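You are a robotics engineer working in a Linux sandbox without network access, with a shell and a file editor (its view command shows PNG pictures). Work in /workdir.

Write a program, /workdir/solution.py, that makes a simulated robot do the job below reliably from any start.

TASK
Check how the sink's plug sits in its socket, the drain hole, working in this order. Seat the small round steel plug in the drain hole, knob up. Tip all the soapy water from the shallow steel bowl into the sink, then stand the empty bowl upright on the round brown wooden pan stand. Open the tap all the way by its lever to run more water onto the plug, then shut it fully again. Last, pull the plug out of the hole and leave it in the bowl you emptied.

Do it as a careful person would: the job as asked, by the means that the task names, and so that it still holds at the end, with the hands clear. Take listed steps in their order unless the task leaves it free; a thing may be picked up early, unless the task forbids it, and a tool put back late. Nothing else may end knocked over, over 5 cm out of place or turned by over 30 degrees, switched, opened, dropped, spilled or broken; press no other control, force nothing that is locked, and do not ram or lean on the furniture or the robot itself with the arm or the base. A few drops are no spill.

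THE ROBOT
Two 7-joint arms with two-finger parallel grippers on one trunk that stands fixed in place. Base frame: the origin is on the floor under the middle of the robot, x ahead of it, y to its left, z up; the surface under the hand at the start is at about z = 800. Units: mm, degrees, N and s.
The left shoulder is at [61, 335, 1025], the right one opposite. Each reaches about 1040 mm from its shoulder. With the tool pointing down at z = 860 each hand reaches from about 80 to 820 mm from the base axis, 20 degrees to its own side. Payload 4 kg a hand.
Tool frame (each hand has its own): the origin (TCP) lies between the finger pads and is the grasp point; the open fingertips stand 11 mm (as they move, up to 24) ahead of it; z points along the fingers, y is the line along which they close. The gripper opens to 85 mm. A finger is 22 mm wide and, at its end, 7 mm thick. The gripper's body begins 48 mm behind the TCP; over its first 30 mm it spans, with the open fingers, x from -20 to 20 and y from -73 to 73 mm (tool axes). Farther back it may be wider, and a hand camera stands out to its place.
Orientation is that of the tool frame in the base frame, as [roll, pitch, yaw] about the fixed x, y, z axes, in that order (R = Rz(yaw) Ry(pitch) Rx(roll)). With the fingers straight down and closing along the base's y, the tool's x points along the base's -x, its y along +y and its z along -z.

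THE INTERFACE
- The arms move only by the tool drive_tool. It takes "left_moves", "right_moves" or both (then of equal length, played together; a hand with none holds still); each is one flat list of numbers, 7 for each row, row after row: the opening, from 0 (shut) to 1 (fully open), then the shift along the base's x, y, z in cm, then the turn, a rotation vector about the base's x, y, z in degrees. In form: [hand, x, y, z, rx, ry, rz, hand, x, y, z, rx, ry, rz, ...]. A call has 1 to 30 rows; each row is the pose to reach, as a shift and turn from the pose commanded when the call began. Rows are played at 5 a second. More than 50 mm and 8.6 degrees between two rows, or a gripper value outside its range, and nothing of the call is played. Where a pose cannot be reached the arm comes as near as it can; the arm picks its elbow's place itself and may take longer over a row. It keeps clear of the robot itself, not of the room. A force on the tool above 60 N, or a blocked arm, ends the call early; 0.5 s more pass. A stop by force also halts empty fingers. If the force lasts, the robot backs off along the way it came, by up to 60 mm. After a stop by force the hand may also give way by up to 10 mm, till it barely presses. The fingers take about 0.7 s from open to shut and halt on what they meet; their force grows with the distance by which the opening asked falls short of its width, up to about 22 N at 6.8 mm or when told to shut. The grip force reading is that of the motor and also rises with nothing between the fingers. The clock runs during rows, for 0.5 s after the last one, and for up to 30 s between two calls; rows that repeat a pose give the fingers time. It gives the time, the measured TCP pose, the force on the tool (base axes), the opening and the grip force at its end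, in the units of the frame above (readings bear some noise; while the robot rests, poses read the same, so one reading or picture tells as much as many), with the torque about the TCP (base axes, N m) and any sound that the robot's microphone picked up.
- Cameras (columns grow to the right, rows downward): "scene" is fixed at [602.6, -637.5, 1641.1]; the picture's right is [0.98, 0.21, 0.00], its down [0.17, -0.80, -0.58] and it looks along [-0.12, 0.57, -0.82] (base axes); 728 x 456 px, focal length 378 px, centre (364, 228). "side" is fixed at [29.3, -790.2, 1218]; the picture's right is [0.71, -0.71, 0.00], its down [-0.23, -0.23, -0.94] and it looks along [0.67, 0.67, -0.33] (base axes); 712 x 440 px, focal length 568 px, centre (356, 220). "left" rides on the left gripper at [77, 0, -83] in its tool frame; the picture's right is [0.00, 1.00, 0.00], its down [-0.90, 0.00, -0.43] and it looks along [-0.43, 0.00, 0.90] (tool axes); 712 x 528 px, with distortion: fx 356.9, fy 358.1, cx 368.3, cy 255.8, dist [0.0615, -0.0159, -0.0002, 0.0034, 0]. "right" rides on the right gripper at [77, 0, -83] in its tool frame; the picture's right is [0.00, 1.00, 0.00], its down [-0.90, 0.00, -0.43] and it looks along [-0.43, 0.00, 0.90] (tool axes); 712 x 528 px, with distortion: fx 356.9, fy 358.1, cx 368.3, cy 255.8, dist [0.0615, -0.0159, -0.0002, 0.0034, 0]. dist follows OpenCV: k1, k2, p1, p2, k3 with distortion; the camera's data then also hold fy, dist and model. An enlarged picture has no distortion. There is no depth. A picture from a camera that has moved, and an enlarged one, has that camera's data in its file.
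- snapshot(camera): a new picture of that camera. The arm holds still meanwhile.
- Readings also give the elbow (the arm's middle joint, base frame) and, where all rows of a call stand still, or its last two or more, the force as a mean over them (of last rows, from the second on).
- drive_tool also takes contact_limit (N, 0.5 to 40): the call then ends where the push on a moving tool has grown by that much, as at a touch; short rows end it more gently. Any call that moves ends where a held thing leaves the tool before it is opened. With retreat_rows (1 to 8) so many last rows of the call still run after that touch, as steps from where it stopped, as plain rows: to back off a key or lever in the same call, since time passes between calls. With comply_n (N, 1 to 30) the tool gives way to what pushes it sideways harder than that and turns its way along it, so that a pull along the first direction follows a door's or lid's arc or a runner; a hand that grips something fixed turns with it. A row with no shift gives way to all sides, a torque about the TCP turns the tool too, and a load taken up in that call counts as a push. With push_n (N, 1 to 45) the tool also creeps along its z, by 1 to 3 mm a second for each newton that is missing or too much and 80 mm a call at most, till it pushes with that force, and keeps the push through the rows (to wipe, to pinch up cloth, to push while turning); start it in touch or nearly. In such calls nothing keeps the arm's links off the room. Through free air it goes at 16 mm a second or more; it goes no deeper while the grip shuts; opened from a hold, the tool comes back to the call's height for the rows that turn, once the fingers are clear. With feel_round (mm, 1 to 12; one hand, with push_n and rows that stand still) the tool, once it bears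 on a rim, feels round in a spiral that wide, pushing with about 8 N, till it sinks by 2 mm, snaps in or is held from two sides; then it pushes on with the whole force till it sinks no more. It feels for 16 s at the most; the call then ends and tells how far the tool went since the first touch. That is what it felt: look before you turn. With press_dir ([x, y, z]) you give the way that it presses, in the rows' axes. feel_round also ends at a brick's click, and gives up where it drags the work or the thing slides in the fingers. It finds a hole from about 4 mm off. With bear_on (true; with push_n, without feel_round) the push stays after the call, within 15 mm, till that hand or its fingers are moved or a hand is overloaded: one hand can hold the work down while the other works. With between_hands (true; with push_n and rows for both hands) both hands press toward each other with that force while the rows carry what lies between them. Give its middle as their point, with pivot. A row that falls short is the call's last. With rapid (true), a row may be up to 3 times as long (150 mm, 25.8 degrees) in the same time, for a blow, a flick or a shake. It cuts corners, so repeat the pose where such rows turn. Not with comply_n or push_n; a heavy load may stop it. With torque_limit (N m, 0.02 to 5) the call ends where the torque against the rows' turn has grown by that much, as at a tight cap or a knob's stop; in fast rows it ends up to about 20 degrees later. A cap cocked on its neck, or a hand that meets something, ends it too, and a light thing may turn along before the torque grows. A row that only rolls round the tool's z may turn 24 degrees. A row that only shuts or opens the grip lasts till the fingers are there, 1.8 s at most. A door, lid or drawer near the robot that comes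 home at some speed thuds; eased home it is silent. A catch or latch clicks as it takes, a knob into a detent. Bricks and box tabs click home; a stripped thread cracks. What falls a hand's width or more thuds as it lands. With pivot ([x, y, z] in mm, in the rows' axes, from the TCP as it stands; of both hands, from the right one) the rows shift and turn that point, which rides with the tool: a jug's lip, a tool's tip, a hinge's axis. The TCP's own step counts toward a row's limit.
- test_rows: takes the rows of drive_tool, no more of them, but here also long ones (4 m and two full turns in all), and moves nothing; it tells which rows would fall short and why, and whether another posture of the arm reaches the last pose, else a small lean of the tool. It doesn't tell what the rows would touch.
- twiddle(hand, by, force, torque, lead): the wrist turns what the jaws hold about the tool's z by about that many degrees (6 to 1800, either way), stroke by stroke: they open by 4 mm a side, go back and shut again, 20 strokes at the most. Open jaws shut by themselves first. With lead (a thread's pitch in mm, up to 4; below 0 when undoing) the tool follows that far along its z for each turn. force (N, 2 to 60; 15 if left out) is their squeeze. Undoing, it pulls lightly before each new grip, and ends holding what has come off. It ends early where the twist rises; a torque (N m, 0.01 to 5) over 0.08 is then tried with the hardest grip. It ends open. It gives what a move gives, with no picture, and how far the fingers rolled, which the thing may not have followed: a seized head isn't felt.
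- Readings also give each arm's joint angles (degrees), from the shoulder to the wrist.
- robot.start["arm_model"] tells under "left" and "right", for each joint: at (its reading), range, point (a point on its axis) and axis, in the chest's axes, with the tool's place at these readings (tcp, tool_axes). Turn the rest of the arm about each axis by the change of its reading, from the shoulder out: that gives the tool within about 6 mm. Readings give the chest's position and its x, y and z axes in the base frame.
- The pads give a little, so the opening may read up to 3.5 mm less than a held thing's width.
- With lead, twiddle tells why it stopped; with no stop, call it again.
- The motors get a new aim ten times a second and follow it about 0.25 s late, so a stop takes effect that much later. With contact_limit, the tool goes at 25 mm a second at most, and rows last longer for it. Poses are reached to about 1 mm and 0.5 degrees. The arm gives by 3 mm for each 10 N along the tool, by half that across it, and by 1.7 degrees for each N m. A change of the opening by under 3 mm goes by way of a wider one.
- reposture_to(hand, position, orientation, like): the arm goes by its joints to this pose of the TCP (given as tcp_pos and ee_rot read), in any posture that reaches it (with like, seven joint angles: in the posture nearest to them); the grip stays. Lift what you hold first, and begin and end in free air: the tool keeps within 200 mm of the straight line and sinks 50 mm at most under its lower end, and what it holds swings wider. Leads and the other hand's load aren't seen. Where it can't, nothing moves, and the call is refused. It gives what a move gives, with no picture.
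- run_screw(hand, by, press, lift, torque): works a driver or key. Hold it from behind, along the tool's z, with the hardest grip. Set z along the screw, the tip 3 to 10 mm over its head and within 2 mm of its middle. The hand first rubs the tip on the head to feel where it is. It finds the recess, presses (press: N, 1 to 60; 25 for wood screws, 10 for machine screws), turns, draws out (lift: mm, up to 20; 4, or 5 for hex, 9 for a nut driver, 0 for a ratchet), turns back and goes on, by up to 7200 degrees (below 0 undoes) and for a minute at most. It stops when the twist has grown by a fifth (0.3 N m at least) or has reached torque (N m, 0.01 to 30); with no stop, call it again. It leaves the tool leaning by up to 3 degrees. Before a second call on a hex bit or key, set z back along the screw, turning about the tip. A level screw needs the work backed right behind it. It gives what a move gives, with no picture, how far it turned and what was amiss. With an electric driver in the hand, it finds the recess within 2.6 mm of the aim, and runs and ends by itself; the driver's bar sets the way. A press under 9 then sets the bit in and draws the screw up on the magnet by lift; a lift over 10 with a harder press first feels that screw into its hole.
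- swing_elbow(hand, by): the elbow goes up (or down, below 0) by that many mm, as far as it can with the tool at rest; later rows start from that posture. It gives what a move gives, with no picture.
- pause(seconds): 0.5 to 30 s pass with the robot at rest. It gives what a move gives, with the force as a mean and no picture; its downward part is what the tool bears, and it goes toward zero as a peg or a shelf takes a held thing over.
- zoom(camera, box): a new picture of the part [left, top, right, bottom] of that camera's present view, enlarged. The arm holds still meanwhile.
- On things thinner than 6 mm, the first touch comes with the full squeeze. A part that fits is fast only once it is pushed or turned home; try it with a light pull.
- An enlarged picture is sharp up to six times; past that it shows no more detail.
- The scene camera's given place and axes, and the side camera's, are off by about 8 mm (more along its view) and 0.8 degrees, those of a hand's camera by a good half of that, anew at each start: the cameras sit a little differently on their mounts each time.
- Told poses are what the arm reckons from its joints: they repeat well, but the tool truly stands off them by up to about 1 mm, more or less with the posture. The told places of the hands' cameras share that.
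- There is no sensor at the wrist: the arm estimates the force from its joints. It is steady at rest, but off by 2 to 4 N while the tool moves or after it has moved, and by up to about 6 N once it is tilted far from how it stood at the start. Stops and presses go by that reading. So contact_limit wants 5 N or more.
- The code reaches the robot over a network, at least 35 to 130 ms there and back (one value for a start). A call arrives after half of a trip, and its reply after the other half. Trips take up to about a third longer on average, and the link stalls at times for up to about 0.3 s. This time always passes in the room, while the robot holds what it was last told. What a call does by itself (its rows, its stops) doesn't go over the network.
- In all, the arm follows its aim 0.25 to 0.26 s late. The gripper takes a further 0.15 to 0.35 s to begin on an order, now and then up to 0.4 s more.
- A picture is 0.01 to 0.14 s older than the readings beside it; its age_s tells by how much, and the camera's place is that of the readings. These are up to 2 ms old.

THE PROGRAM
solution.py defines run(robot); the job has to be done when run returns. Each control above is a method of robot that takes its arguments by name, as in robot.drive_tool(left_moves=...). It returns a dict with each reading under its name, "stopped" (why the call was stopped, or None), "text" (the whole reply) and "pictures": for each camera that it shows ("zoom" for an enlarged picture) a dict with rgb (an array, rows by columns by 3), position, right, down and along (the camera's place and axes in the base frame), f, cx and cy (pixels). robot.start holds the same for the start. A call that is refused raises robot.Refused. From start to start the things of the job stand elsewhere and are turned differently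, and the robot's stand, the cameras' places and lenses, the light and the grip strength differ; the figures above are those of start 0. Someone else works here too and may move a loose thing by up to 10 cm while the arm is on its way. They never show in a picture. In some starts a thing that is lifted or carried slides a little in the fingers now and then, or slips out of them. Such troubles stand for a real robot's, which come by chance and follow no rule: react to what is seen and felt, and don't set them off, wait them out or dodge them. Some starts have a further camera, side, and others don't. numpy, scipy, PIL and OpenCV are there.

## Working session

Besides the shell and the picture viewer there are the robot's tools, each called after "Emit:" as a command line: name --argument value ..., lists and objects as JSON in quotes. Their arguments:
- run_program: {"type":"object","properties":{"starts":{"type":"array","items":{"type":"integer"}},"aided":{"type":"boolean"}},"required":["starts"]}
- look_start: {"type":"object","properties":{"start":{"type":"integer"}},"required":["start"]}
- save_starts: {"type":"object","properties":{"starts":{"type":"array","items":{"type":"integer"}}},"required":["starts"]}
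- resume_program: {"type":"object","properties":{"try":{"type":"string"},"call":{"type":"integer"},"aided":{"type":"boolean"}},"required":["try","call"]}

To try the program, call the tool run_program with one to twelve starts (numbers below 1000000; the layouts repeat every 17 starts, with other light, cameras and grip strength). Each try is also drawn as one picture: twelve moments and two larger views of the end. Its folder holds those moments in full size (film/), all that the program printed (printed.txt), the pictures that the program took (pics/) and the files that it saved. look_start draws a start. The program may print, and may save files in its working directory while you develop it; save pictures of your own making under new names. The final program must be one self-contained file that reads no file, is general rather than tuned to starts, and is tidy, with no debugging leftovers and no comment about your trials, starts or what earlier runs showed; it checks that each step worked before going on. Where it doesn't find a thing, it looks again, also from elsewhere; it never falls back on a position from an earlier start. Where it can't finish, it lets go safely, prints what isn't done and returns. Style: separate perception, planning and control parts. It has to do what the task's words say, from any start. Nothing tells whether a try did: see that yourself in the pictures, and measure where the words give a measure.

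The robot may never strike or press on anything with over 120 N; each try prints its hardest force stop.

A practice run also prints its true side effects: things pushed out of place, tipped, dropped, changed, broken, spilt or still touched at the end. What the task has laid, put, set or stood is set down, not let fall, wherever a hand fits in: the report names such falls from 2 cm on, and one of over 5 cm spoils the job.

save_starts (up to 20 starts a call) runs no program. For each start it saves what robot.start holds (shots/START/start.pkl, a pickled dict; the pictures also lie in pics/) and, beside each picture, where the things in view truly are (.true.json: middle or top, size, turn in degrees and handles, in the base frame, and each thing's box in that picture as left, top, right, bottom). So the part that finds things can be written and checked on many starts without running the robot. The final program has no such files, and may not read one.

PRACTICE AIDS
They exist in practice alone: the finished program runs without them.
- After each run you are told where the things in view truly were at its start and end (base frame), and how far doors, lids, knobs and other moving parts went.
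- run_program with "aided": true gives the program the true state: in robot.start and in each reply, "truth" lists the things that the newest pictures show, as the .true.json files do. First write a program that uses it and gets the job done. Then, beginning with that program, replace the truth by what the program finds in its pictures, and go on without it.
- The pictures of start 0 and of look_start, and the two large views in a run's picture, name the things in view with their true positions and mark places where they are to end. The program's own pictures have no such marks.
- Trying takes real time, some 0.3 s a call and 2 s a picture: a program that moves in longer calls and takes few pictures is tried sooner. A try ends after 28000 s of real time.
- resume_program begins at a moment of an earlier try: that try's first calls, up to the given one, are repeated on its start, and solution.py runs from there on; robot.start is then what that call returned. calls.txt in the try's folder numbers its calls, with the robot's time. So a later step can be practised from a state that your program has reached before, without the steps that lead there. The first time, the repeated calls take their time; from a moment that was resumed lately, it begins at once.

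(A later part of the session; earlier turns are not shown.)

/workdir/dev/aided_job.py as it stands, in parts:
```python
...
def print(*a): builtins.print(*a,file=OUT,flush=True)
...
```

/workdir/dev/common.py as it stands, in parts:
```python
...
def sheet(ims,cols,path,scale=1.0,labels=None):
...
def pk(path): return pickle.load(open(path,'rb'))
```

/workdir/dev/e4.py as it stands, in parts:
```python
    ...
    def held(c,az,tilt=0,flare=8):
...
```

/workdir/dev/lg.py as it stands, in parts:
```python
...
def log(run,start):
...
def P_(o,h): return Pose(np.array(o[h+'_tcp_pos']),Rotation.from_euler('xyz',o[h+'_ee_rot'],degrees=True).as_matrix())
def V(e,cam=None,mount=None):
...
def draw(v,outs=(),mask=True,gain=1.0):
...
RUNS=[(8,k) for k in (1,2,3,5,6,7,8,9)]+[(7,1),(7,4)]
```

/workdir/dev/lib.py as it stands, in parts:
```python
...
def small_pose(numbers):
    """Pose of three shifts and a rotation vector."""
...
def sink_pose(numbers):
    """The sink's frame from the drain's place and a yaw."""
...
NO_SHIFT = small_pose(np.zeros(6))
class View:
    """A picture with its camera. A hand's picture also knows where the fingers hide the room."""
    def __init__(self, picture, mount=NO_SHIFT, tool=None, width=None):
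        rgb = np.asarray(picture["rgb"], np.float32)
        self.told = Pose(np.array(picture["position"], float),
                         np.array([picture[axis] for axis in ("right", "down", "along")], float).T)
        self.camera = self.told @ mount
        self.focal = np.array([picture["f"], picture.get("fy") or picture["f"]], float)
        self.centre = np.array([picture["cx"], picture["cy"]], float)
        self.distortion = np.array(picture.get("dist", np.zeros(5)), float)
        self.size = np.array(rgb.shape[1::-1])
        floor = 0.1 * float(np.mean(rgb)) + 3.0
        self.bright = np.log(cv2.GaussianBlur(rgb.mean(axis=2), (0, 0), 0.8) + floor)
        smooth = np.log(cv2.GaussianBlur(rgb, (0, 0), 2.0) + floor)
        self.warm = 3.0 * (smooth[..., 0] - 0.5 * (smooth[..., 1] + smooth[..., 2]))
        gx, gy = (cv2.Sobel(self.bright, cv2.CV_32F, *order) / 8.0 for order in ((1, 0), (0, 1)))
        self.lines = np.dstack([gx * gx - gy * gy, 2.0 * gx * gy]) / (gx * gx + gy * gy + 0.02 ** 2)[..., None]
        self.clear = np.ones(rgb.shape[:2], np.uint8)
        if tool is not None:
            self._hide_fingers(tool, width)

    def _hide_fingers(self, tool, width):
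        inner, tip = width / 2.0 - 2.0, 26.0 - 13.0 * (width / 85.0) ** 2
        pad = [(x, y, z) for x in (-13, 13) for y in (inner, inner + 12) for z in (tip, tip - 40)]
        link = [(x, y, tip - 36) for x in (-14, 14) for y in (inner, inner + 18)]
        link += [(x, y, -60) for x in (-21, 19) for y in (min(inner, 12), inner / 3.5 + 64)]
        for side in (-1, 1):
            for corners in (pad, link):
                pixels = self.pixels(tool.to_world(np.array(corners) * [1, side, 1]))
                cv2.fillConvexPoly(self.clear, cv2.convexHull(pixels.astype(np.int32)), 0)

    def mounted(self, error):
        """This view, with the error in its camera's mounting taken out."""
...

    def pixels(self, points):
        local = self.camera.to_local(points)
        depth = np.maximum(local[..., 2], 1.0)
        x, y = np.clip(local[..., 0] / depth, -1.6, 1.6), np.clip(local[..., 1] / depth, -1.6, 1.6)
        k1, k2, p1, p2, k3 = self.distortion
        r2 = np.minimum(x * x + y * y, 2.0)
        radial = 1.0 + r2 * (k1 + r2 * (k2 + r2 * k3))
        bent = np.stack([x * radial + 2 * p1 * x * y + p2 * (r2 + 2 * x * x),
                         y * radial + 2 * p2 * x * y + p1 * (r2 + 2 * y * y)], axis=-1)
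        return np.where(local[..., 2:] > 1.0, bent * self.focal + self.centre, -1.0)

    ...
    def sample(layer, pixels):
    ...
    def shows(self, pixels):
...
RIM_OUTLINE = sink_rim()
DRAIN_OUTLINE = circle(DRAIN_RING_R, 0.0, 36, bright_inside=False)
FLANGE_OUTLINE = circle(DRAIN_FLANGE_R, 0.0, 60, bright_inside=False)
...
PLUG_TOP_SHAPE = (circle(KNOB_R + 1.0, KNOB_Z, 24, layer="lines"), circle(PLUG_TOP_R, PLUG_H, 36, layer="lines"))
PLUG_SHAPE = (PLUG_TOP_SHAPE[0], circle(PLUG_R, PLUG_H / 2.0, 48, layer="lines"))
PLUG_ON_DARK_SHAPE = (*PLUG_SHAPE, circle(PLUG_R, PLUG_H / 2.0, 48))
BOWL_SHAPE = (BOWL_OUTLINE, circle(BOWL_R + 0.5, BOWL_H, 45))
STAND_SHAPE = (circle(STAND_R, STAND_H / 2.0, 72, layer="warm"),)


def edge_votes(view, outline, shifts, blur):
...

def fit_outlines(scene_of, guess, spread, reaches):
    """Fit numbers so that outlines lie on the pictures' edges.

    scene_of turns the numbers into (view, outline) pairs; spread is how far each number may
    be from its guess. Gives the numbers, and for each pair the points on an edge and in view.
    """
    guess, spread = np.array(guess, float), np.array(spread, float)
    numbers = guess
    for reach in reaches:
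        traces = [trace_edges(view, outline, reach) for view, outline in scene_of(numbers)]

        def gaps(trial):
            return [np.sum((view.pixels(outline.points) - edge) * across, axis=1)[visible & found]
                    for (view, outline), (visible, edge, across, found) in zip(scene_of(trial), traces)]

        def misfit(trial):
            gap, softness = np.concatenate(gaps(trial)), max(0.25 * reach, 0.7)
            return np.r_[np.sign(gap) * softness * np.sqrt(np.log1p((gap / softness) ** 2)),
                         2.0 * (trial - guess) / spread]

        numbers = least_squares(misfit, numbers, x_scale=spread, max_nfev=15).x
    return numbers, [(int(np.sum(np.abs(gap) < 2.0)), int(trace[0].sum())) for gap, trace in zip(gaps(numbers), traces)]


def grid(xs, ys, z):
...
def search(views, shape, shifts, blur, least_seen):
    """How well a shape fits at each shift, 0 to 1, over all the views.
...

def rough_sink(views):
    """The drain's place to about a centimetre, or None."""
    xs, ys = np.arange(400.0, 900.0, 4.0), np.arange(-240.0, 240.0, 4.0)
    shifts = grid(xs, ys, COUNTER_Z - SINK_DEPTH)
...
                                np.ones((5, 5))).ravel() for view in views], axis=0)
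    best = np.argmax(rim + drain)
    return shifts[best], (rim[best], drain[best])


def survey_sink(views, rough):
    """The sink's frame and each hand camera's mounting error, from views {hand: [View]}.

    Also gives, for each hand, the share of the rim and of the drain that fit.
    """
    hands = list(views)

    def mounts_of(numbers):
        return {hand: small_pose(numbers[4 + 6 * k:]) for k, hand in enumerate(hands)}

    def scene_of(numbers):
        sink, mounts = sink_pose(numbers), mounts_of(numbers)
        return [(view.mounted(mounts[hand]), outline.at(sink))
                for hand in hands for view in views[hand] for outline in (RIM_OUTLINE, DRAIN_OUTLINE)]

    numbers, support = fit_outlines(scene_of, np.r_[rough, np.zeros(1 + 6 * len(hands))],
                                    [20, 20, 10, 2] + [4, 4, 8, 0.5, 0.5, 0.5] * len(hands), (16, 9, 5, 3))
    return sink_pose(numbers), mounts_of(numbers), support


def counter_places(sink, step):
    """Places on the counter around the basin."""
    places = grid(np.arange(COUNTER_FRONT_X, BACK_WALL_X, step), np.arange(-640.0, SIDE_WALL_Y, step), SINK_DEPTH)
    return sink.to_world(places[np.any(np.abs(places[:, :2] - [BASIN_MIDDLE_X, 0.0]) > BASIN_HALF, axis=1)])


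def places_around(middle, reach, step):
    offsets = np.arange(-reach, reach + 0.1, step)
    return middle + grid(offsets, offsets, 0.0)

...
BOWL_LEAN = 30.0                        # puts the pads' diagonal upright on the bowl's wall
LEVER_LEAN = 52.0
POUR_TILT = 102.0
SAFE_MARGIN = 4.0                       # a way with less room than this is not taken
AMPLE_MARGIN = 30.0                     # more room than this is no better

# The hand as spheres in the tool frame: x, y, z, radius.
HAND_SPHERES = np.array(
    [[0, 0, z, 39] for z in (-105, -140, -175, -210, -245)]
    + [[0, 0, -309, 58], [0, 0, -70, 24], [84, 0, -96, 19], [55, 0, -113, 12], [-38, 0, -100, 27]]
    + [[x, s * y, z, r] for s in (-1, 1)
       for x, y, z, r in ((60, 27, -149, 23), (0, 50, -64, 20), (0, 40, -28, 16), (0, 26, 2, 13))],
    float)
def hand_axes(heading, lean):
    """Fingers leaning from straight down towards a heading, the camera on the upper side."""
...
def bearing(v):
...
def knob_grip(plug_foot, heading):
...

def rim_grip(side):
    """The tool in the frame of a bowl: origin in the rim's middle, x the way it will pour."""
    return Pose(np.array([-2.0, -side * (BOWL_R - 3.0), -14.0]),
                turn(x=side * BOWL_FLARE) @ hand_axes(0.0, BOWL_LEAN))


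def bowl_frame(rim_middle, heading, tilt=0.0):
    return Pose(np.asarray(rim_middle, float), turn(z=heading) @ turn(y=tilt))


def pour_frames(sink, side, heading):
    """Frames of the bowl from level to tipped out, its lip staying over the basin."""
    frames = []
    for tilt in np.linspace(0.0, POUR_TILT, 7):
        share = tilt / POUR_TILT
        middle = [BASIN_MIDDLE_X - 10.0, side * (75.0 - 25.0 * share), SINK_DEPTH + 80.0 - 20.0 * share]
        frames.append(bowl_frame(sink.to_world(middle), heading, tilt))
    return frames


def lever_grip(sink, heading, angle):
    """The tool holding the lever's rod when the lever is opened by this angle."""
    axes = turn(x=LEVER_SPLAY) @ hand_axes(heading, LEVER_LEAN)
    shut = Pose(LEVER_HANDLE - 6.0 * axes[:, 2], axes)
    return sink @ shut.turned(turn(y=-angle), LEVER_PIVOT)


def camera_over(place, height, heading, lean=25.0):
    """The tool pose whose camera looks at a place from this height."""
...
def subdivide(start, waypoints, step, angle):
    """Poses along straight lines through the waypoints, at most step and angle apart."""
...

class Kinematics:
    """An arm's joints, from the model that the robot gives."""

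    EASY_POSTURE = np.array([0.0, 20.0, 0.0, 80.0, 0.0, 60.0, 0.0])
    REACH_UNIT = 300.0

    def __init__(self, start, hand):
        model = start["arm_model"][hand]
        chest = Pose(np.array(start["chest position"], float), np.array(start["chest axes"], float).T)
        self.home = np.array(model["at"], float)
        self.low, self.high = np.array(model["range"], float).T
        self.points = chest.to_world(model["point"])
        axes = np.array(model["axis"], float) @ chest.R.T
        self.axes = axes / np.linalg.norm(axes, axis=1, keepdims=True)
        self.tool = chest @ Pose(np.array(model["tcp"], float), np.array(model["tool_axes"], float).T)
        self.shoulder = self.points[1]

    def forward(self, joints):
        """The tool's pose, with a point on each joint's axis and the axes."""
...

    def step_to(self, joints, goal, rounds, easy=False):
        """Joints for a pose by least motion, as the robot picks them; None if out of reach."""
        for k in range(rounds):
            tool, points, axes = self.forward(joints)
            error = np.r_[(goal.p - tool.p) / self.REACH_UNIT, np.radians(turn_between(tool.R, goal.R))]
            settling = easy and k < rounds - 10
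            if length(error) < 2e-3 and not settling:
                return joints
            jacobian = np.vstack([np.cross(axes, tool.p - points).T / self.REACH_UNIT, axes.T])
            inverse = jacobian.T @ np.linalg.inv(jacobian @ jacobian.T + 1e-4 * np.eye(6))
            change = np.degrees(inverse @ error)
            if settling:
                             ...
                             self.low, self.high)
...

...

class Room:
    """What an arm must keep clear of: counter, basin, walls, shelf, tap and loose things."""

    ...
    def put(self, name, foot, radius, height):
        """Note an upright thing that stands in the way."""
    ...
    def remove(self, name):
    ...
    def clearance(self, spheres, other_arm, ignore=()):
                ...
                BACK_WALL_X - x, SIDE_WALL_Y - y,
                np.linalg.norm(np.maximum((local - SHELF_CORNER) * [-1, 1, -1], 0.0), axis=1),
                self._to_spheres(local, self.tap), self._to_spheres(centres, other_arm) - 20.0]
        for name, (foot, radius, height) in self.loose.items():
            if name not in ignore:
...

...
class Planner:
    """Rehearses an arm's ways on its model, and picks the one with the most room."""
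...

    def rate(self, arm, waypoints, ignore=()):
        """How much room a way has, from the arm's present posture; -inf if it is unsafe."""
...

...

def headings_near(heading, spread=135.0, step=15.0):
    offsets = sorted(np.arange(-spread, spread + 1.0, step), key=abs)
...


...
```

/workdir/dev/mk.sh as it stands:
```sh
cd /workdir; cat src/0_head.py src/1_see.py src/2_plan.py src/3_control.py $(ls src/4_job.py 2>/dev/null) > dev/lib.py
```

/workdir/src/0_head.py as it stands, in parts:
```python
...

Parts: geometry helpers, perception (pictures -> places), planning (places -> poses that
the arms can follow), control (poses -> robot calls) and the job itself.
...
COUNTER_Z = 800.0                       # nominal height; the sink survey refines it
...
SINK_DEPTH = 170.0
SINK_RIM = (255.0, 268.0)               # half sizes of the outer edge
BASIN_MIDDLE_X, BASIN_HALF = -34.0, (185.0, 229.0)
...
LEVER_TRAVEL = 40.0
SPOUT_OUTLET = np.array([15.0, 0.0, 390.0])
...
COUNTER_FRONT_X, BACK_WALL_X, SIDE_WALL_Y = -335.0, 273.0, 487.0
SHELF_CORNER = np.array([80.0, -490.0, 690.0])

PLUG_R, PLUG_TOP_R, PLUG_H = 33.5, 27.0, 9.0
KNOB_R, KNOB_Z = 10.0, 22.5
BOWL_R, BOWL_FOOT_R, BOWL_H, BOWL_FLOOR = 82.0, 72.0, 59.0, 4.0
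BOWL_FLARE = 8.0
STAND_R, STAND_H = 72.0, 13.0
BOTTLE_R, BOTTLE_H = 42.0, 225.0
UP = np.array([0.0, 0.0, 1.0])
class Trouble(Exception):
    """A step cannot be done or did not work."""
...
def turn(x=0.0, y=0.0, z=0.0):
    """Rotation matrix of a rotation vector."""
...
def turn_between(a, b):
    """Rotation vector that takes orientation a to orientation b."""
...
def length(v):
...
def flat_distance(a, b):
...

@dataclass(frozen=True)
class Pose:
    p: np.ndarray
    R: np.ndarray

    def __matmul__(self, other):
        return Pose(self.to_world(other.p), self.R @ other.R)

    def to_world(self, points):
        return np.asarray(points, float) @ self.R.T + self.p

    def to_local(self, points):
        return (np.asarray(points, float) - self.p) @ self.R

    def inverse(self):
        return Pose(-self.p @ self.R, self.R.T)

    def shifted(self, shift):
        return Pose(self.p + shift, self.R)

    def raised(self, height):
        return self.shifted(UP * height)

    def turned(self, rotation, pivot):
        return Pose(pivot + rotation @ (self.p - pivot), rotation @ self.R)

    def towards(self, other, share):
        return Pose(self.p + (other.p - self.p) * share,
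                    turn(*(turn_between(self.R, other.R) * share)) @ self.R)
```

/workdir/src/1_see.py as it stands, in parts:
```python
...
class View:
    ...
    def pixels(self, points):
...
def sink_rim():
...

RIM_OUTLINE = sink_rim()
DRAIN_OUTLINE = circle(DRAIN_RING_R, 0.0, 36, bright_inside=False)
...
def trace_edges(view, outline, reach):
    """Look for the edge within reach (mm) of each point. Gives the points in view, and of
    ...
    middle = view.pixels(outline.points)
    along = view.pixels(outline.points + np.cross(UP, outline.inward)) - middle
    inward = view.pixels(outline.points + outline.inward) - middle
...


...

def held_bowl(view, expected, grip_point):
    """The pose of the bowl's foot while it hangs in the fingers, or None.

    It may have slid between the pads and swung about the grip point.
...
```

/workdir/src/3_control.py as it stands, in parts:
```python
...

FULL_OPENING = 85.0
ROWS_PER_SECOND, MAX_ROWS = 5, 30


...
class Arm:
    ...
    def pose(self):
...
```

View /workdir/view/a.png

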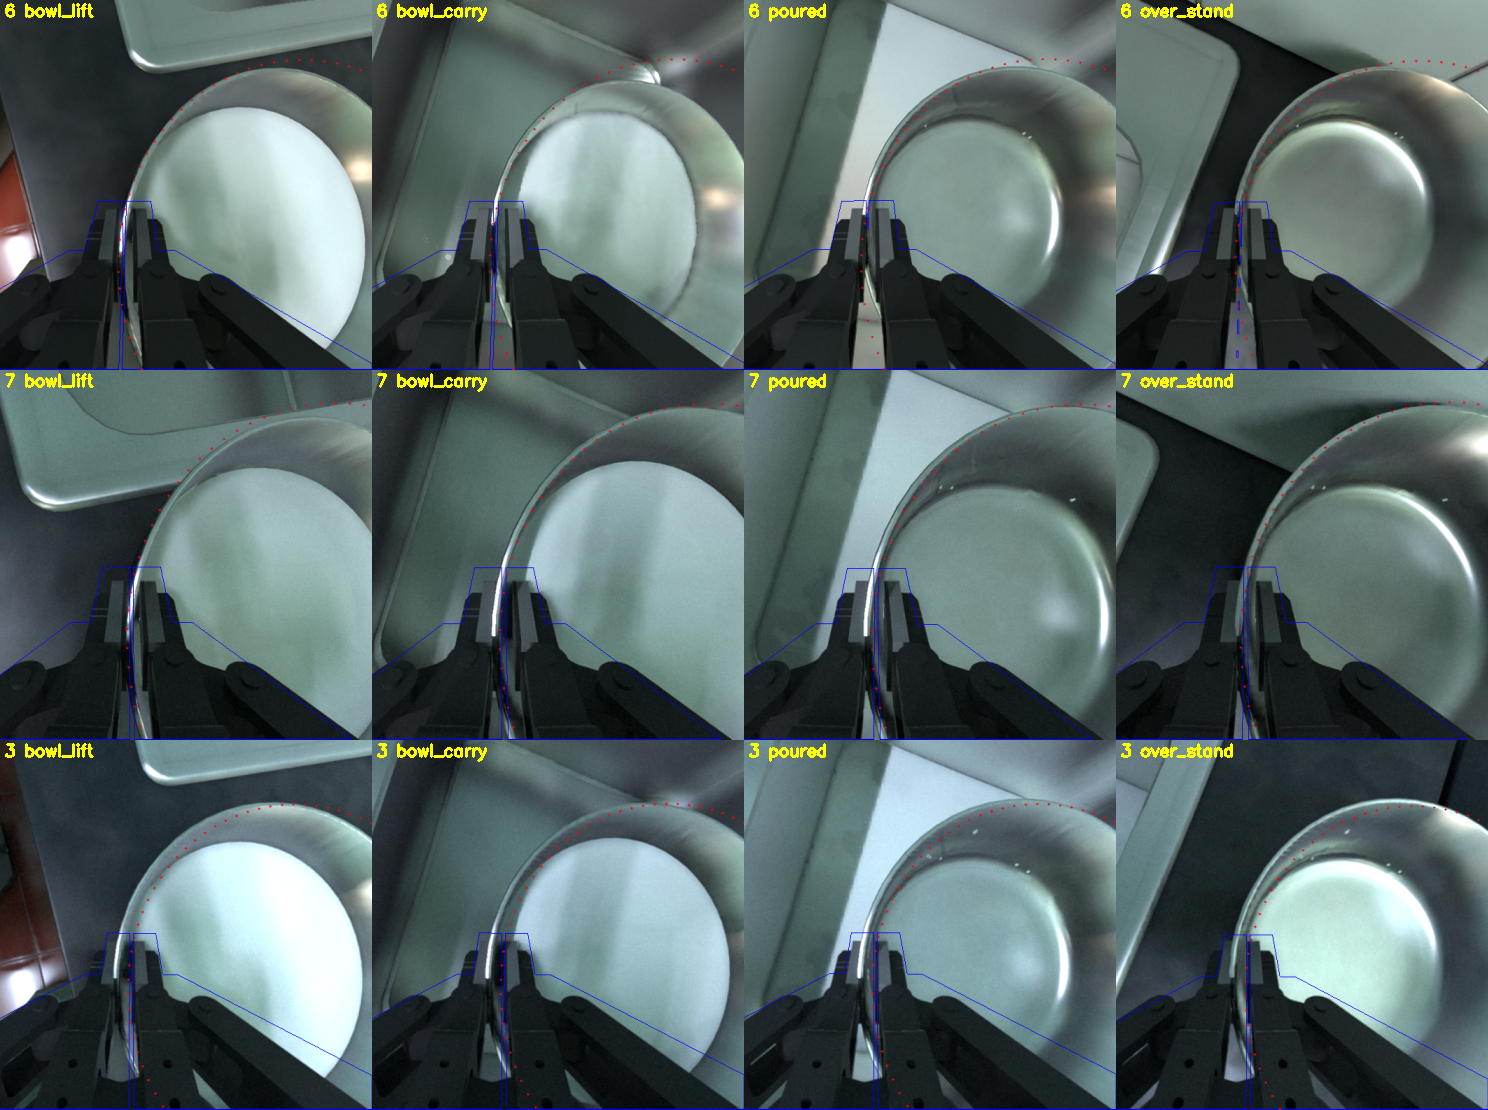

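```bash
cd /workdir/dev; python - <<'E'
from lg import *
np.set_printoptions(precision=2)
for k in ((8,2),(8,3),(8,6),(8,7),(8,8),(7,4)):
    L=pk(f'/workdir/runs/{k[0]:03d}_start{k[1]}/log.pkl')
    print(k,*[f"{t[-5:]} {o['right_wrist_force'][2]} {(P_(o,'right').R.T@o['right_moment'])}" for t,P,o,T in L if t in('bowl_carry','poured')],sep=' | ')
print([ (t,o['text'][-260:]) for t,P,o,T in L if t in('pour1',)][:1]); print(L[5][2].keys())
E
python - <<'E'
s=open('/workdir/src/1_see.py').read(); s=s[:s.index('\n\ndef held_bowl')]; open('/workdir/src/1_see.py','w').write(s)
E
```

```text
(8, 2) | carry -5.0 [-0.19 -0.3   0.21] | oured 0.1 [-0.18 -0.09  0.02]
(8, 3) | carry -5.3 [ 0.05 -0.42  0.01] | oured -0.9 [-0.43 -0.37 -0.09]
(8, 6) | carry -4.2 [ 0.51 -0.07  0.09] | oured -0.1 [0.24 0.28 0.1 ]
(8, 7) | carry -5.1 [0.28 0.46 0.28] | oured -1.8 [-0.12  0.31  0.22]
(8, 8) | carry -4.6 [ 0.19 -0.43  0.09] | oured -0.2 [-0.03 -0.22  0.12]
(7, 4) | carry -5.8 [ 0.35 -0.26  0.39] | oured -1.7 [-0.12 -0.16  0.03]
[('pour1', 'taken')]
dict_keys(['stopped', 'text', 'clock', 'left_tcp_pos', 'left_ee_rot', 'left_wrist_force', 'left_moment', 'left_grip_width', 'left_finger_force', 'left_joint angles', 'left_elbow', 'right_tcp_pos', 'right_ee_rot', 'right_wrist_force', 'right_moment', 'right_grip_width', 'right_finger_force', 'right_joint angles', 'right_elbow', 'chest position', 'chest axes', 'taken', "left joints allow a turn about the tool's z of", 'the left upper arm leant on something, up to 41 N', 'stops so far', 'stopped in row 10 (left hand)', "right joints allow a turn about the tool's z of"])
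```

```bash
cd /workdir; python - <<'E'
s=open('src/1_see.py').read()
a=s.index('@dataclass(frozen=True)\nclass Outline'); b=s.index('RIM_OUTLINE = sink_rim()')
s=s[:a]+'''@dataclass(frozen=True)
class Outline:
    """Points on a thing's edge, each with the edge's direction and that towards its brighter side.

    The layer says what makes the edge: a step in "bright" or "warm", or "lines" of either sign.
    """
    points: np.ndarray
    along: np.ndarray
    inward: np.ndarray
    layer: str = "bright"

    def at(self, pose):
        return Outline(pose.to_world(self.points), self.along @ pose.R.T, self.inward @ pose.R.T, self.layer)


def circle(radius, z, count, bright_inside=True, layer="bright"):
    angles = np.linspace(0.0, 2.0 * np.pi, count, endpoint=False)
    outward = np.c_[np.cos(angles), np.sin(angles), np.zeros(count)]
    return Outline(radius * outward + UP * z, np.cross(UP, outward), -outward if bright_inside else outward, layer)


def straight_edges(edges, layer="bright"):
    """An outline of edges given as start, end, direction towards the bright side, number of points."""
    rows = [[point, np.subtract(end, start) / length(np.subtract(end, start)), inward]
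            for start, end, inward, count in edges for point in np.linspace(start, end, count)]
    return Outline(*np.array(rows, float).transpose(1, 0, 2), layer)


def rim_outline():
    (x, y), z, corner = SINK_RIM, SINK_DEPTH + 1.0, 22.0
    return straight_edges([([-x, corner - y, z], [-x, y - corner, z], [1, 0, 0], 40),
                           ([corner - x, y, z], [x - corner, y, z], [0, -1, 0], 40),
                           ([corner - x, -y, z], [x - corner, -y, z], [0, 1, 0], 40)])


def fingers_outline():
    """The tips of the fully open fingers, in the tool frame."""
    x, y, z = 11.0, FULL_OPENING / 2.0, 11.0
    return straight_edges([edge for s in (-1, 1) for edge in (
        ([x - 3, s * y, z], [3 - x, s * y, z], [0, 0, 1], 10),
        ([x, s * (y + 2), z], [x, s * (y + 5), z], [0, 0, 1], 6),
        ([-x, s * y, z - 4], [-x, s * y, z - 28], [-1, 0, 0], 10))])


FINGERS_OUTLINE = fingers_outline()
'''+s[b:]
s=s.replace("RIM_OUTLINE = sink_rim()","RIM_OUTLINE = rim_outline()").replace("outline.points + np.cross(UP, outline.inward)","outline.points + outline.along")
open('src/1_see.py','w').write(s)
s=open('src/3_control.py').read().replace("FULL_OPENING = 85.0\n",""); open('src/3_control.py','w').write(s)
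s=open('src/0_head.py').read().replace("\nUP = ","\nFULL_OPENING = 85.0\nUP = "); open('src/0_head.py','w').write(s)
E
sh dev/mk.sh; cd dev; python - <<'E'
from lg import *
cal=pk('cal.pkl'); ims=[]; R=[]
for k in RUNS:
    if k==(7,1): continue
    sink,M=cal[k]; L=log(*k)
    for e in L[3:5]:
        cam=list(e[1])[0]; v=V(e,cam,M[cam]); v.clear[:]=1; o=FINGERS_OUTLINE.at(P_(e[2],cam))
        vis,edge,ac,found=trace_edges(v,o,6); g=np.where(found&vis,np.sum((edge-v.pixels(o.points))*ac,1),np.nan)
        r=[np.nanmedian(g[a:b]) for a,b in((0,10),(10,16),(16,26),(26,36),(36,42),(42,52))]; R.append(r); print(k,cam,np.array(r),e[2][cam+'_grip_width'])
        if len(ims)<6: ims.append(draw(v,[o],mask=False,gain=1.3)[270:470,130:620])
print(np.nanmedian(R,0))
sheet(ims,3,'/workdir/view/a.png',1)
E
```

```text
(8, 1) left [ 0.4 -7.1  0.9 -3.7 -6.6 -3.8] 85.3
(8, 1) right [-1.3  nan  2.3 -5.8  nan -1.4] 85.3
(8, 2) left [-0.4 -6.5 -0.8 -2.4 -8.3 -1.4] 85.1
(8, 2) right [ 2.2 -3.5 -2.8 -0.3 -1.6 -5.2] 85.1
(8, 3) left [ 2.1 -1.5  1.4 -1.2  nan  0.8] 85.3
(8, 3) right [ nan -4.4 -4.8  nan  nan  6.2] 85.3
(8, 5) left [ 4.6 -4.5  3.9 -5.4 -5.  -6.4] 85.2
(8, 5) right [-2.  -8.1 -1.3  1.8 -1.   2.5] 85.2
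(8, 6) left [ 1.9 -6.1  2.4 -3.4 -9.4 -1.7] 85.2
(8, 6) right [ 3.2 -6.6  0.  -2.8 -2.6 -5.8] 85.2
(8, 7) left [  1.   -3.7   2.3  -2.7 -10.9  -0.4] 85.1
(8, 7) right [ 1.6 -7.6  4.9 -7.3  2.6 -3.1] 85.1
(8, 8) left [  6.   -9.3   6.9  -9.3 -10.7  -7. ] 85.3
(8, 8) right [-4.5  nan -1.6  5.3  nan  7.7] 85.3
(8, 9) left [ 1.5 -8.6  2.5 -1.4 -9.1  0. ] 85.2
(8, 9) right [-0.4 -8.9  0.   0.5 -9.5  1. ] 85.2
(7, 4) left [-1.2 -8.7  0.   nan  nan -7. ] 85.3
(7, 4) right [ nan -6.8 -8.7  2.7 -8.5  3.2] 85.3
[ 1.2 -6.7  0.4 -2.5 -8.3 -1.4]<stdin>:9: RuntimeWarning: All-NaN slice encountered
```

View /workdir/view/a.png

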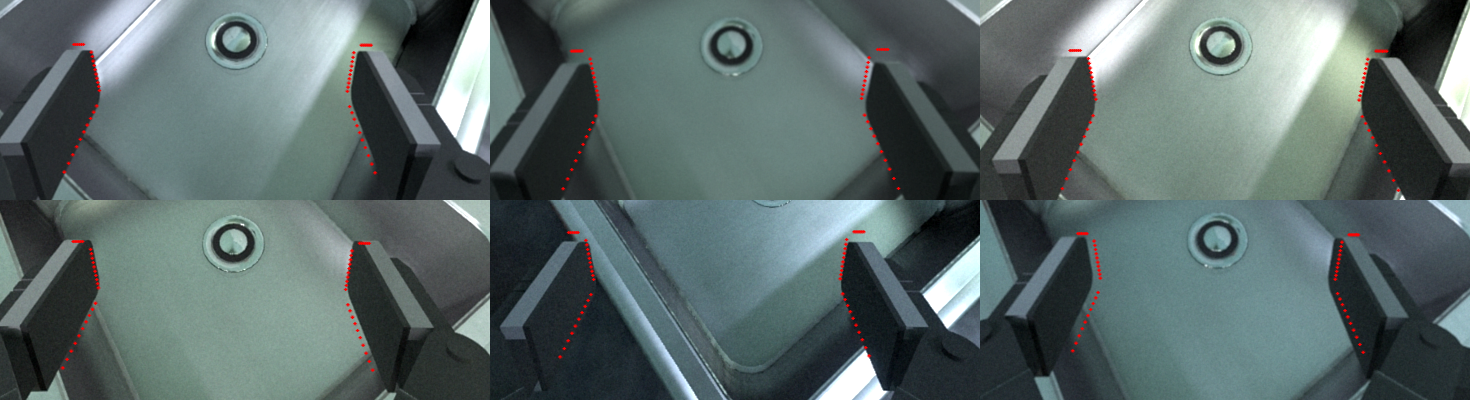

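```bash
cd /workdir; python - <<'E'
s=open('src/1_see.py').read()
s=s.replace('''    x, y, z = 11.0, FULL_OPENING / 2.0, 11.0
    return straight_edges([edge for s in (-1, 1) for edge in (
        ([x - 3, s * y, z], [3 - x, s * y, z], [0, 0, 1], 10),
        ([x, s * (y + 2), z], [x, s * (y + 5), z], [0, 0, 1], 6),
        ([-x, s * y, z - 4], [-x, s * y, z - 28], [-1, 0, 0], 10))])
''','''    y = FULL_OPENING / 2.0
    return straight_edges([edge for s in (-1, 1) for edge in (
        ([7.0, s * y, 10.5], [-8.0, s * y, 10.5], [0, 0, 1], 10),
        ([10.0, s * (y + 2), 8.5], [10.0, s * (y + 5), 8.5], [0, 0, 1], 6),
        ([-11.0, s * y, 6.0], [-11.0, s * y, -17.0], [-1, 0, 0], 10))])
''')
s=s.replace("STAND_SHAPE = (circle(STAND_R, STAND_H / 2.0, 72, layer=\"warm\"),)\n","""STAND_SHAPE = (circle(STAND_R, STAND_H / 2.0, 72, layer="warm"),)
STREAM_SHAPE = (straight_edges([([0.0, 0.0, 50.0], [0.0, 0.0, 330.0], [1, 0, 0], 60)], layer="lines"),)
""")
s=s.replace('''        self.clear = np.ones(rgb.shape[:2], np.uint8)
        if tool is not None:
            self._hide_fingers(tool, width)

    def _hide_fingers(self, tool, width):''','''        self.tool, self.clear = tool, np.ones(rgb.shape[:2], np.uint8)
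        if tool is not None:
            self._hide_fingers(width)

    def hide(self, corners):
        """Leave out what lies behind the hull of these points."""
        cv2.fillConvexPoly(self.clear, cv2.convexHull(self.pixels(corners).astype(np.int32)), 0)

    def _hide_fingers(self, width):''')
s=s.replace('''                pixels = self.pixels(tool.to_world(np.array(corners) * [1, side, 1]))
                cv2.fillConvexPoly(self.clear, cv2.convexHull(pixels.astype(np.int32)), 0)
''','''                self.hide(self.tool.to_world(np.array(corners) * [1, side, 1]))
''')
s=s.replace('''    def pixels(self, points):''','''    def unmasked(self):
        view = copy.copy(self)
        view.clear = np.ones_like(self.clear)
        return view

    def pixels(self, points):''')
s=s.replace('''def fit_outlines(scene_of, guess, spread, reaches):''','''def fit_outlines(scene_of, guess, spread, reaches, start=None):''').replace("    numbers = guess\n","    numbers = guess if start is None else start\n")
a=s.index('def rough_sink')
s=s[:a]+'''def rough_sink(views):
    """The drain's place to about a centimetre, or None."""
    xs, ys = np.arange(400.0, 900.0, 4.0), np.arange(-240.0, 240.0, 4.0)
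    shifts = grid(xs, ys, COUNTER_Z - SINK_DEPTH)
    rim = search(views, [RIM_OUTLINE], shifts, 10.0, 0.5 * len(views))
    drain = np.mean([cv2.dilate(search([view], [DRAIN_OUTLINE], shifts, 4.5, 1.0).reshape(len(xs), -1),
                                np.ones((5, 5))).ravel() for view in views], axis=0)
    best = np.argmax(rim + drain)
    return shifts[best] if rim[best] > 0.5 and drain[best] > 0.3 else None


def survey_sink(views, finger_views, rough):
    """The sink's frame and the mounting error of each hand's camera; None if the pictures disagree.

    views are (hand, view) pairs; finger_views are such pairs with the open fingers before the basin.
    """
    def mounts_of(numbers):
        return {hand: small_pose(numbers[4 + 6 * k:]) for k, hand in enumerate(HANDS)}

    def scene_of(numbers, fingers=()):
        sink, mounts = sink_pose(numbers), mounts_of(numbers)
        outlines = RIM_OUTLINE.at(sink), DRAIN_OUTLINE.at(sink)
        return ([(view.mounted(mounts[hand]), outline) for hand, view in views for outline in outlines]
                + [(view.mounted(mounts[hand]), FINGERS_OUTLINE.at(view.tool)) for hand, view in fingers])

    guess = np.r_[rough, np.zeros(13)]
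    spread = [20.0, 20.0, 4.0, 2.0] + [4.0, 4.0, 8.0, 0.5, 0.5, 0.5] * 2
    fingers = [(hand, view.unmasked()) for hand, view in finger_views]
    numbers, _ = fit_outlines(scene_of, guess, spread, (16.0, 9.0, 5.0))
    numbers, support = fit_outlines(lambda trial: scene_of(trial, fingers), guess, spread, (5.0, 3.0, 2.0), numbers)
    on_edge, seen = np.sum(support, axis=0)
    return (sink_pose(numbers), mounts_of(numbers)) if on_edge > 0.65 * seen else None


def in_basin(sink, places, margin=0.0):
    return np.all(np.abs(sink.to_local(places)[..., :2] - [BASIN_MIDDLE_X, 0.0]) < np.array(BASIN_HALF) - margin, axis=-1)


def counter_places(sink, step):
    """Places on the counter around the basin."""
    places = sink.to_world(grid(np.arange(COUNTER_FRONT_X, BACK_WALL_X, step),
                                np.arange(-640.0, SIDE_WALL_Y, step), SINK_DEPTH))
    return places[~in_basin(sink, places)]


def basin_places(sink, step):
    places = places_around(sink.p, 240.0, step)
    return places[in_basin(sink, places, 40.0)]


def places_around(middle, reach, step):
    offsets = np.arange(-reach, reach + 0.1, step)
    return middle + grid(offsets, offsets, 0.0)


def find_round(view, shape, places, step, least_fit, least_seen=0.5):
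    """The foot of a round thing that stands level at one of these places, or None."""
    fits = search([view], shape, places, step, least_seen)
    best, best_fit = None, least_fit
    for _ in range(4):
        rough = places[np.argmax(fits)]
        fits = np.where(np.linalg.norm(places - rough, axis=1) < 4.0 * step, -1.0, fits)
        near = places_around(rough, 1.5 * step, 0.15 * step)
        fine = search([view], shape, near, 0.45 * step, least_seen)
        if fine.max() > best_fit:
            weight = np.maximum(fine - fine.max() + 0.04, 0.0)
            best, best_fit = weight @ near / weight.sum(), fine.max()
    return best


def plug_on_counter(view, sink):
    return find_round(view, PLUG_ON_DARK_SHAPE, counter_places(sink, 4.0), 4.0, 0.56)


def plug_in_basin(view, sink):
    places = basin_places(sink, 3.0)
    if drain_is_open(view, sink):
        places = places[np.linalg.norm(places - sink.p, axis=1) > 20.0]
    return find_round(view, PLUG_SHAPE, places, 3.0, 0.55)


def plug_in_bowl(view, bowl):
    return find_round(view, PLUG_SHAPE, places_around(bowl + UP * BOWL_FLOOR, 39.0, 3.0), 3.0, 0.48)


def drain_is_open(view, sink):
    """Whether the black ring in the drain shows."""
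    return search([view], [DRAIN_OUTLINE], places_around(sink.p, 3.0, 1.0), 4.5, 1.0).max() > 0.7


def plug_on_drain(view, sink):
    """The plug's foot if it lies on or by the drain, dry or under water; else None."""
    if drain_is_open(view, sink):
        return None
    return find_round(view, PLUG_TOP_SHAPE, places_around(sink.p, 30.0, 2.0), 2.0, 0.42)


def drain_middle(view, sink):
    """The middle of the drain's flange as this view has it."""
    flat, [(on_edge, seen)] = fit_outlines(
        lambda xy: [(view, FLANGE_OUTLINE.at(small_pose([*xy, sink.p[2], 0.0, 0.0, 0.0])))],
        sink.p[:2], [3.0, 3.0], (4.0, 2.5, 1.5))
    return np.r_[flat, sink.p[2]] if on_edge > max(0.6 * seen, 20) else sink.p


def bowl_at(view, places):
    return find_round(view, BOWL_SHAPE, places, 5.0, 0.58)


def stand_on_counter(view, sink):
    return find_round(view, STAND_SHAPE, counter_places(sink, 5.0), 5.0, 0.48)


def stand_beside_bowl(view, sink, bowl):
    """The stand's foot if part of it shows beside the bowl; None if the bowl covers it."""
    view.hide(np.vstack([circle(BOWL_R + 4.0, BOWL_H, 24).points, circle(BOWL_FOOT_R + 4.0, 0.0, 24).points]) + bowl)
    places = counter_places(sink, 5.0)
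    places = places[np.linalg.norm((places - bowl)[:, :2], axis=1) < 160.0]
    return find_round(view, STAND_SHAPE, places, 5.0, 0.48, least_seen=0.25)


def bottle_on_counter(view, sink):
    """The foot of the red bottle, the one tall thing by the sink, or None."""
    places = counter_places(sink, 8.0)
    pixels = view.pixels(places[:, None] + np.outer(np.linspace(20.0, 150.0, 8), UP))
    red = np.sum(view.shows(pixels) & (view.sample(view.warm, pixels) > 2.8), axis=1)
    return places[red == red.max()].mean(axis=0) if red.max() >= 4 else None


def stream_fit(view, sink):
    """How clearly a stream of water runs down from the spout, 0 to 1."""
    return float(search([view], STREAM_SHAPE, places_around(sink.to_world(SPOUT_OUTLET * [1, 1, 0]), 9.0, 1.5), 2.5, 0.4).max())
'''
open('src/1_see.py','w').write(s)
s=open('src/0_head.py').read().replace("\nFULL_OPENING = 85.0\n",'\nHANDS = ("left", "right")\nFULL_OPENING = 85.0\n'); open('src/0_head.py','w').write(s)

s=open('src/2_plan.py').read()
a=s.index('def rim_grip'); b=s.index('def bowl_frame')
s=s[:a]+'''def plug_way(plug_foot, heading, slant):
    """The way down to the knob: far, near, just above, there. A slant way ducks under the spout."""
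    grip, back = knob_grip(plug_foot, heading), -slant * turn(z=heading)[:, 0]
    return [grip.shifted(85.0 * back + 205.0 * UP), grip.shifted(35.0 * back + 70.0 * UP), grip.raised(25.0), grip]


def rim_grip(side, sag=0.0):
    """The tool in the frame of a bowl: origin in the rim's middle, x the way it will pour.

    A lifted bowl sags in the fingers; the hand makes up for that.
    """
    return Pose(np.array([-2.0, -side * (BOWL_R - 3.0), -15.0]),
                turn(x=side * (BOWL_FLARE + sag)) @ hand_axes(0.0, BOWL_LEAN))


def bowl_grip(bowl_foot, heading, side, sag=0.0):
    return bowl_frame(bowl_foot + UP * BOWL_H, heading) @ rim_grip(side, sag)


'''+s[b:]
a=s.index('def pour_frames'); b=s.index('def lever_grip')
s=s[:a]+'''def pour_way(sink, side, heading, sag):
    """Tool poses that take the bowl from level to tipped out, its lip staying over the basin."""
    poses = []
    for tilt in np.linspace(0.0, POUR_TILT, 7):
        share = tilt / POUR_TILT
        middle = [BASIN_MIDDLE_X - 10.0, side * (75.0 - 25.0 * share), SINK_DEPTH + BOWL_H + CARRY_HEIGHT - 28.0 * share]
        poses.append(bowl_frame(sink.to_world(middle), heading, tilt) @ rim_grip(side, sag))
    return poses


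def bowl_place(sink, stand):
    """Where the bowl's foot goes on the stand: in the middle, unless the rim would meet the wall."""
    place = sink.to_local(stand) + UP * STAND_H
    place[0] = min(place[0], BACK_WALL_X - BOWL_R - 5.0)
    return sink.to_world(place)


'''+s[b:]
s=s.replace("POUR_TILT = 102.0\n","POUR_TILT = 102.0\nCARRY_HEIGHT = 30.0                     # of a thing's foot over the counter\n")
a=s.index('class Kinematics'); b=s.index('    def __init__(self, start, hand)')
s=s[:a]+'''class Kinematics:
    """An arm's joints, from the model that the robot gives."""

    REACH_UNIT = 300.0                  # mm that weigh as much as a radian
    UPPER_ARM_ROLL, ELBOW, WRIST_BEND = 2, 3, 5

'''+s[b:]
a=s.index('    def step_to'); b=s.index('class Room')
s=s[:a]+'''    def solve(self, joints, goal, rounds, fixed=None):
        """Joints for a pose by least motion, as the robot picks them; None if out of reach."""
        for _ in range(rounds):
            tool, points, axes = self.forward(joints)
            error = np.r_[(goal.p - tool.p) / self.REACH_UNIT, np.radians(turn_between(tool.R, goal.R))]
            if length(error) < 2e-3:
                return joints
            jacobian = np.vstack([np.cross(axes, tool.p - points).T / self.REACH_UNIT, axes.T])
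            if fixed is not None:
                jacobian[:, fixed] = 0.0
            change = np.degrees(jacobian.T @ np.linalg.solve(jacobian @ jacobian.T + 1e-4 * np.eye(6), error))
            joints = np.clip(joints + change * min(1.0, 20.0 / (np.abs(change).max() + 1e-9)), self.low, self.high)
        return None

    def follow(self, joints, poses):
        """The postures along a row of close poses; None if one is out of reach."""
        postures = []
        for pose in poses:
            joints = self.solve(joints, pose, 6)
            if joints is None:
                return None
            postures.append(joints)
        return postures

    def posture(self, goal, swivel):
        """Joints for a pose with the elbow up and swung aside by this roll of the upper arm."""
        for roll in (0.0, 110.0, -110.0):
            seed = np.array([0.8 * swivel, 25.0, swivel, 95.0, 0.0, 55.0, roll])
            joints = self.solve(seed, goal, 25, fixed=self.UPPER_ARM_ROLL)
            if joints is not None:
                return joints
        return None

    def joint_room(self, joints):
        """Degrees to the nearest joint limit or the stretched elbow; a straight wrist is less good."""
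        return min(np.min(joints - self.low), np.min(self.high - joints), joints[self.ELBOW] - 15.0,
                   11.0 + 0.3 * abs(joints[self.WRIST_BEND]))

    def spheres(self, joints):
        tool, points, _ = self.forward(joints)
        shoulder, elbow, wrist = points[1], points[self.ELBOW], points[self.WRIST_BEND]
        return np.vstack([np.c_[np.linspace(shoulder, elbow, 8)[1:], np.linspace(54.0, 72.0, 7)],
                          np.c_[np.linspace(elbow, wrist, 7)[1:], np.linspace(64.0, 50.0, 6)],
                          np.c_[tool.to_world(HAND_SPHERES[:, :3]), HAND_SPHERES[:, 3]]])


'''+s[b:]
s=s.replace('''                np.linalg.norm(np.maximum((local - SHELF_CORNER) * [-1, 1, -1], 0.0), axis=1),
''','''                np.linalg.norm(np.maximum((local - SHELF_CORNER) * [-1, 1, -1], 0.0), axis=1),
                *(np.hypot(np.maximum(y - edge, 0.0), np.maximum(above - height, 0.0)) for edge, height in NEXT_COUNTER),
''')
a=s.index('    def rate(self'); b=s.index('def headings_near')
s=s[:a]+'''    def rate(self, arm, waypoints, ignore=(), swing=None):
        """How much room a way has; -inf if it is unsafe.

        It begins where the arm is. With swing, the arm gets to the first waypoint by moving its
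        joints straight to these angles.
        """
        postures, start = [arm.joints], arm.pose
        if swing is not None:
            postures, start, waypoints = list(np.linspace(arm.joints, swing, 20)), waypoints[0], waypoints[1:]
        rest = arm.model.follow(postures[-1], subdivide(start, waypoints, 30.0, 7.0))
        if rest is None:
            return -np.inf
        margins = self.margins(arm, postures + rest, ignore)
        needed = np.r_[np.full(len(postures), SWING_MARGIN), np.full(len(rest), SAFE_MARGIN)]
        if np.any(margins < np.minimum(needed, margins[0] - 1.0)):
            return -np.inf
        return float(margins[1:].min() + margins.mean())

    def choose(self, arm, options, way_of, ignore=()):
        """The option whose way, from where the tool is, has the most room. Earlier ones are preferred."""
        return self._best([(0.5 * rank, option) for rank, option in enumerate(options)],
                          lambda option: self.rate(arm, way_of(option), ignore))

    def choose_with_posture(self, arm, options, way_of, ignore=()):
        """Likewise, with the joint angles in which to begin the way."""
        postures = {}

        def rate(choice):
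            way = way_of(choice[0])
            postures[choice] = arm.model.posture(way[0], choice[1])
            return -np.inf if postures[choice] is None else self.rate(arm, way, ignore, postures[choice])

        choice = self._best([(0.5 * rank + abs(swivel) / 20.0, (option, swivel))
                             for rank, option in enumerate(options) for swivel in SWIVELS], rate)
        return choice[0], postures[choice]

    @staticmethod
    def _best(priced_options, rate):
        best, best_score = None, -np.inf
        for price, option in sorted(priced_options, key=lambda entry: entry[0]):
            if best_score >= GOOD_ENOUGH - price:
                break
            score = rate(option) - price
            if score > best_score:
                best, best_score = option, score
        if best is None:
            raise Trouble("the arm has no safe way there")
        return best


'''+s[b:]
s=s.replace("AMPLE_MARGIN = 30.0                     # more room than this is no better\n","""SWING_MARGIN = 15.0                     # the same for moves by the joints
AMPLE_MARGIN = 30.0                     # more room than this is no better
GOOD_ENOUGH = 52.0                      # a rating at which the search for a better way ends
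SWIVELS = (0.0, 30.0, -30.0, 60.0, -60.0)
""")
open('src/2_plan.py','w').write(s)
s=open('src/0_head.py').read().replace("SHELF_CORNER = np.array([80.0, -490.0, 690.0])\n","SHELF_CORNER = np.array([80.0, -490.0, 690.0])\nNEXT_COUNTER = ((-540.0, 70.0), (-680.0, 330.0))    # beyond each y, things may stand this tall\n"); open('src/0_head.py','w').write(s)
E
cat > src/3_control.py <<'E'


# ======================================================================================
# Control
# ======================================================================================

ROWS_PER_SECOND, MAX_ROWS = 5, 30
JOINT_SPEED = 42.0                      # faster than this, the robot swings the elbow as it likes
SWING_STEP = 28.0                       # longer moves by the joints do not keep to a straight course


class Link:
    """The robot, with its latest readings."""

    def __init__(self, robot):
        self.robot = robot
        self.readings = dict(robot.start)

    def call(self, tool, **arguments):
        try:
            reply = getattr(self.robot, tool)(**arguments)
        except self.robot.Refused as refusal:
            raise Trouble(f"{tool} was refused: {refusal}") from refusal
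        self.readings.update(reply)
        return reply


class Arm:
    """Smooth moves, guarded moves, the grip and the camera of one arm."""

    def __init__(self, link, hand):
        self.link, self.hand = link, hand
        self.side = 1.0 if hand == "left" else -1.0
        self.model = Kinematics(link.robot.start, hand)
        self.opening = min(self.width, FULL_OPENING)
        self.mount = NO_SHIFT

    def _read(self, name):
        return np.array(self.link.readings[f"{self.hand}_{name}"], float)

    @property
    def pose(self):
        return Pose(self._read("tcp_pos"),
                    Rotation.from_euler("xyz", self._read("ee_rot"), degrees=True).as_matrix())

    @property
    def joints(self):
        return self._read("joint angles")

    @property
    def width(self):
        return float(self._read("grip_width"))

    def look(self):
        picture = self.link.call("snapshot", camera=self.hand)["pictures"][self.hand]
        return View(picture, self.mount, self.pose, self.width)

    def weigh(self, seconds=1.0):
        """The downward force on the resting tool."""
        self.link.call("pause", seconds=seconds)
        return -float(self._read("wrist_force")[2])

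    def play(self, poses, **options):
        """One row for each pose. Returns why the robot stopped early, or None."""
        for first in range(0, len(poses), MAX_ROWS):
            start, rows = self.pose, []
            for pose in poses[first:first + MAX_ROWS]:
                rows += [self.opening / FULL_OPENING, *((pose.p - start.p) / 10.0), *turn_between(start.R, pose.R)]
            reply = self.link.call("drive_tool", **{f"{self.hand}_moves": [float(v) for v in rows]}, **options)
            if reply["stopped"]:
                return reply["stopped"]
        return None

    def glide(self, waypoints, speed, turn_rate):
        """Move through waypoints, easing in and out. Returns why it stopped early, or None."""
        poses = [self.pose, *subdivide(self.pose, waypoints, 15.0, 3.5)]
        spans = np.array([max(length(b.p - a.p) / speed, length(turn_between(a.R, b.R)) / turn_rate, 1e-3)
                          for a, b in zip(poses, poses[1:])])
        postures = self.model.follow(self.joints, poses)
        if postures is not None:
            spans = np.maximum(spans, np.abs(np.diff(postures, axis=0)).max(axis=1) / JOINT_SPEED)
        marks = np.r_[0.0, np.cumsum(spans)]
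        count = max(2, int(np.ceil(marks[-1] * ROWS_PER_SECOND * np.pi / 2.0)))
        legs = int(np.ceil(count / (MAX_ROWS - 1)))
        eased = (1.0 - np.cos(np.linspace(0.0, np.pi, int(np.ceil(count / legs)) + 1)[1:])) / 2.0
        for leg in range(legs):
            rows = []
            for moment in marks[-1] * (leg + eased) / legs:
                k = min(int(np.searchsorted(marks, moment)), len(spans)) - 1
                rows.append(poses[k].towards(poses[k + 1], (moment - marks[k]) / spans[k]))
            stopped = self.play(rows + rows[-1:])
            if stopped:
                return stopped
        return None

    def press(self, waypoints, force):
        """Creep through waypoints until something pushes back. True if it was stopped."""
        return self.play(subdivide(self.pose, waypoints, 3.5, 2.0), contact_limit=force) is not None

    def grip(self, opening):
        self.opening = opening
        self.play([self.pose])

    def swing(self, pose, joints):
        """Go to a pose along a straight course of the joints. Returns why it stopped early, or None."""
        count = int(np.ceil(max(np.abs(joints - self.joints).max(), 1.0) / SWING_STEP))
        postures = np.linspace(self.joints, joints, count + 1)[1:]
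        for posture, goal in zip(postures, [self.model.forward(q)[0] for q in postures[:-1]] + [pose]):
            angles = Rotation.from_matrix(goal.R).as_euler("xyz", degrees=True)
            stopped = self.link.call("reposture_to", hand=self.hand, position=goal.p.tolist(),
                                     orientation=angles.tolist(), like=posture.tolist())["stopped"]
            if stopped:
                return stopped
        return None
E
cat > src/4_job.py <<'E'


# ======================================================================================
# The job
# ======================================================================================

ATTEMPTS = 5
SEATED = 2.0                            # how far the plug may be from the drain's middle
ON_STAND = 14.0                         # how far the bowl may be from its place on the stand
FULL_SAG, EMPTY_SAG = 6.0, 4.0          # how far the bowl hangs down from the fingers, in degrees
WATER_WEIGHT = 2.0                      # N; the least that the tipped bowl must have lost
TOUCH, LEVER_STOP = 8.0, 15.0           # N at which a guarded move ends


@dataclass(frozen=True)
class Hold:
    """How far the fingers open for a thing, and between which widths they close on it."""
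    name: str
    opening: float
    least: float
    most: float


KNOB = Hold("plug", 44.0, 14.0, 26.0)
RIM = Hold("bowl", 36.0, 2.0, 14.0)
ROD = Hold("lever", 40.0, 7.0, 17.0)


class Hands:
    """Moves that are rehearsed first and checked afterwards, and the care for what is held."""

    def __init__(self, robot):
        link = Link(robot)
        self.arms = {hand: Arm(link, hand) for hand in HANDS}
        self.room = Room(sink_pose([620.0, 0.0, COUNTER_Z - SINK_DEPTH, 0.0]))
        self.planner = Planner(self.arms, self.room)
        self.active = None              # the arm that is away from its rest pose
        self.held, self.trail = None, []

    def arm_for(self, place):
        return self.arms["left" if self.room.sink.to_local(place)[1] > 0.0 else "right"]

    def move(self, arm, waypoints, speed=180.0, turn_rate=38.0, ignore=()):
        if not np.isfinite(self.planner.rate(arm, waypoints, ignore)):
            raise Trouble("the way ahead is not clear")
        if self.held:
            self.trail.append(arm.pose)
        stopped = arm.glide(waypoints, speed, turn_rate)
        self.check_hold(arm)
        if stopped or length(arm.pose.p - waypoints[-1].p) > 10.0:
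            raise Trouble(f"the {arm.hand} arm fell short ({stopped})")

    def move_by_best(self, arm, options, way_of, legs, ignore=(), **pace):
        """Choose among ways, and go the first legs of it. Returns the option."""
        option = self.planner.choose(arm, options, way_of, ignore)
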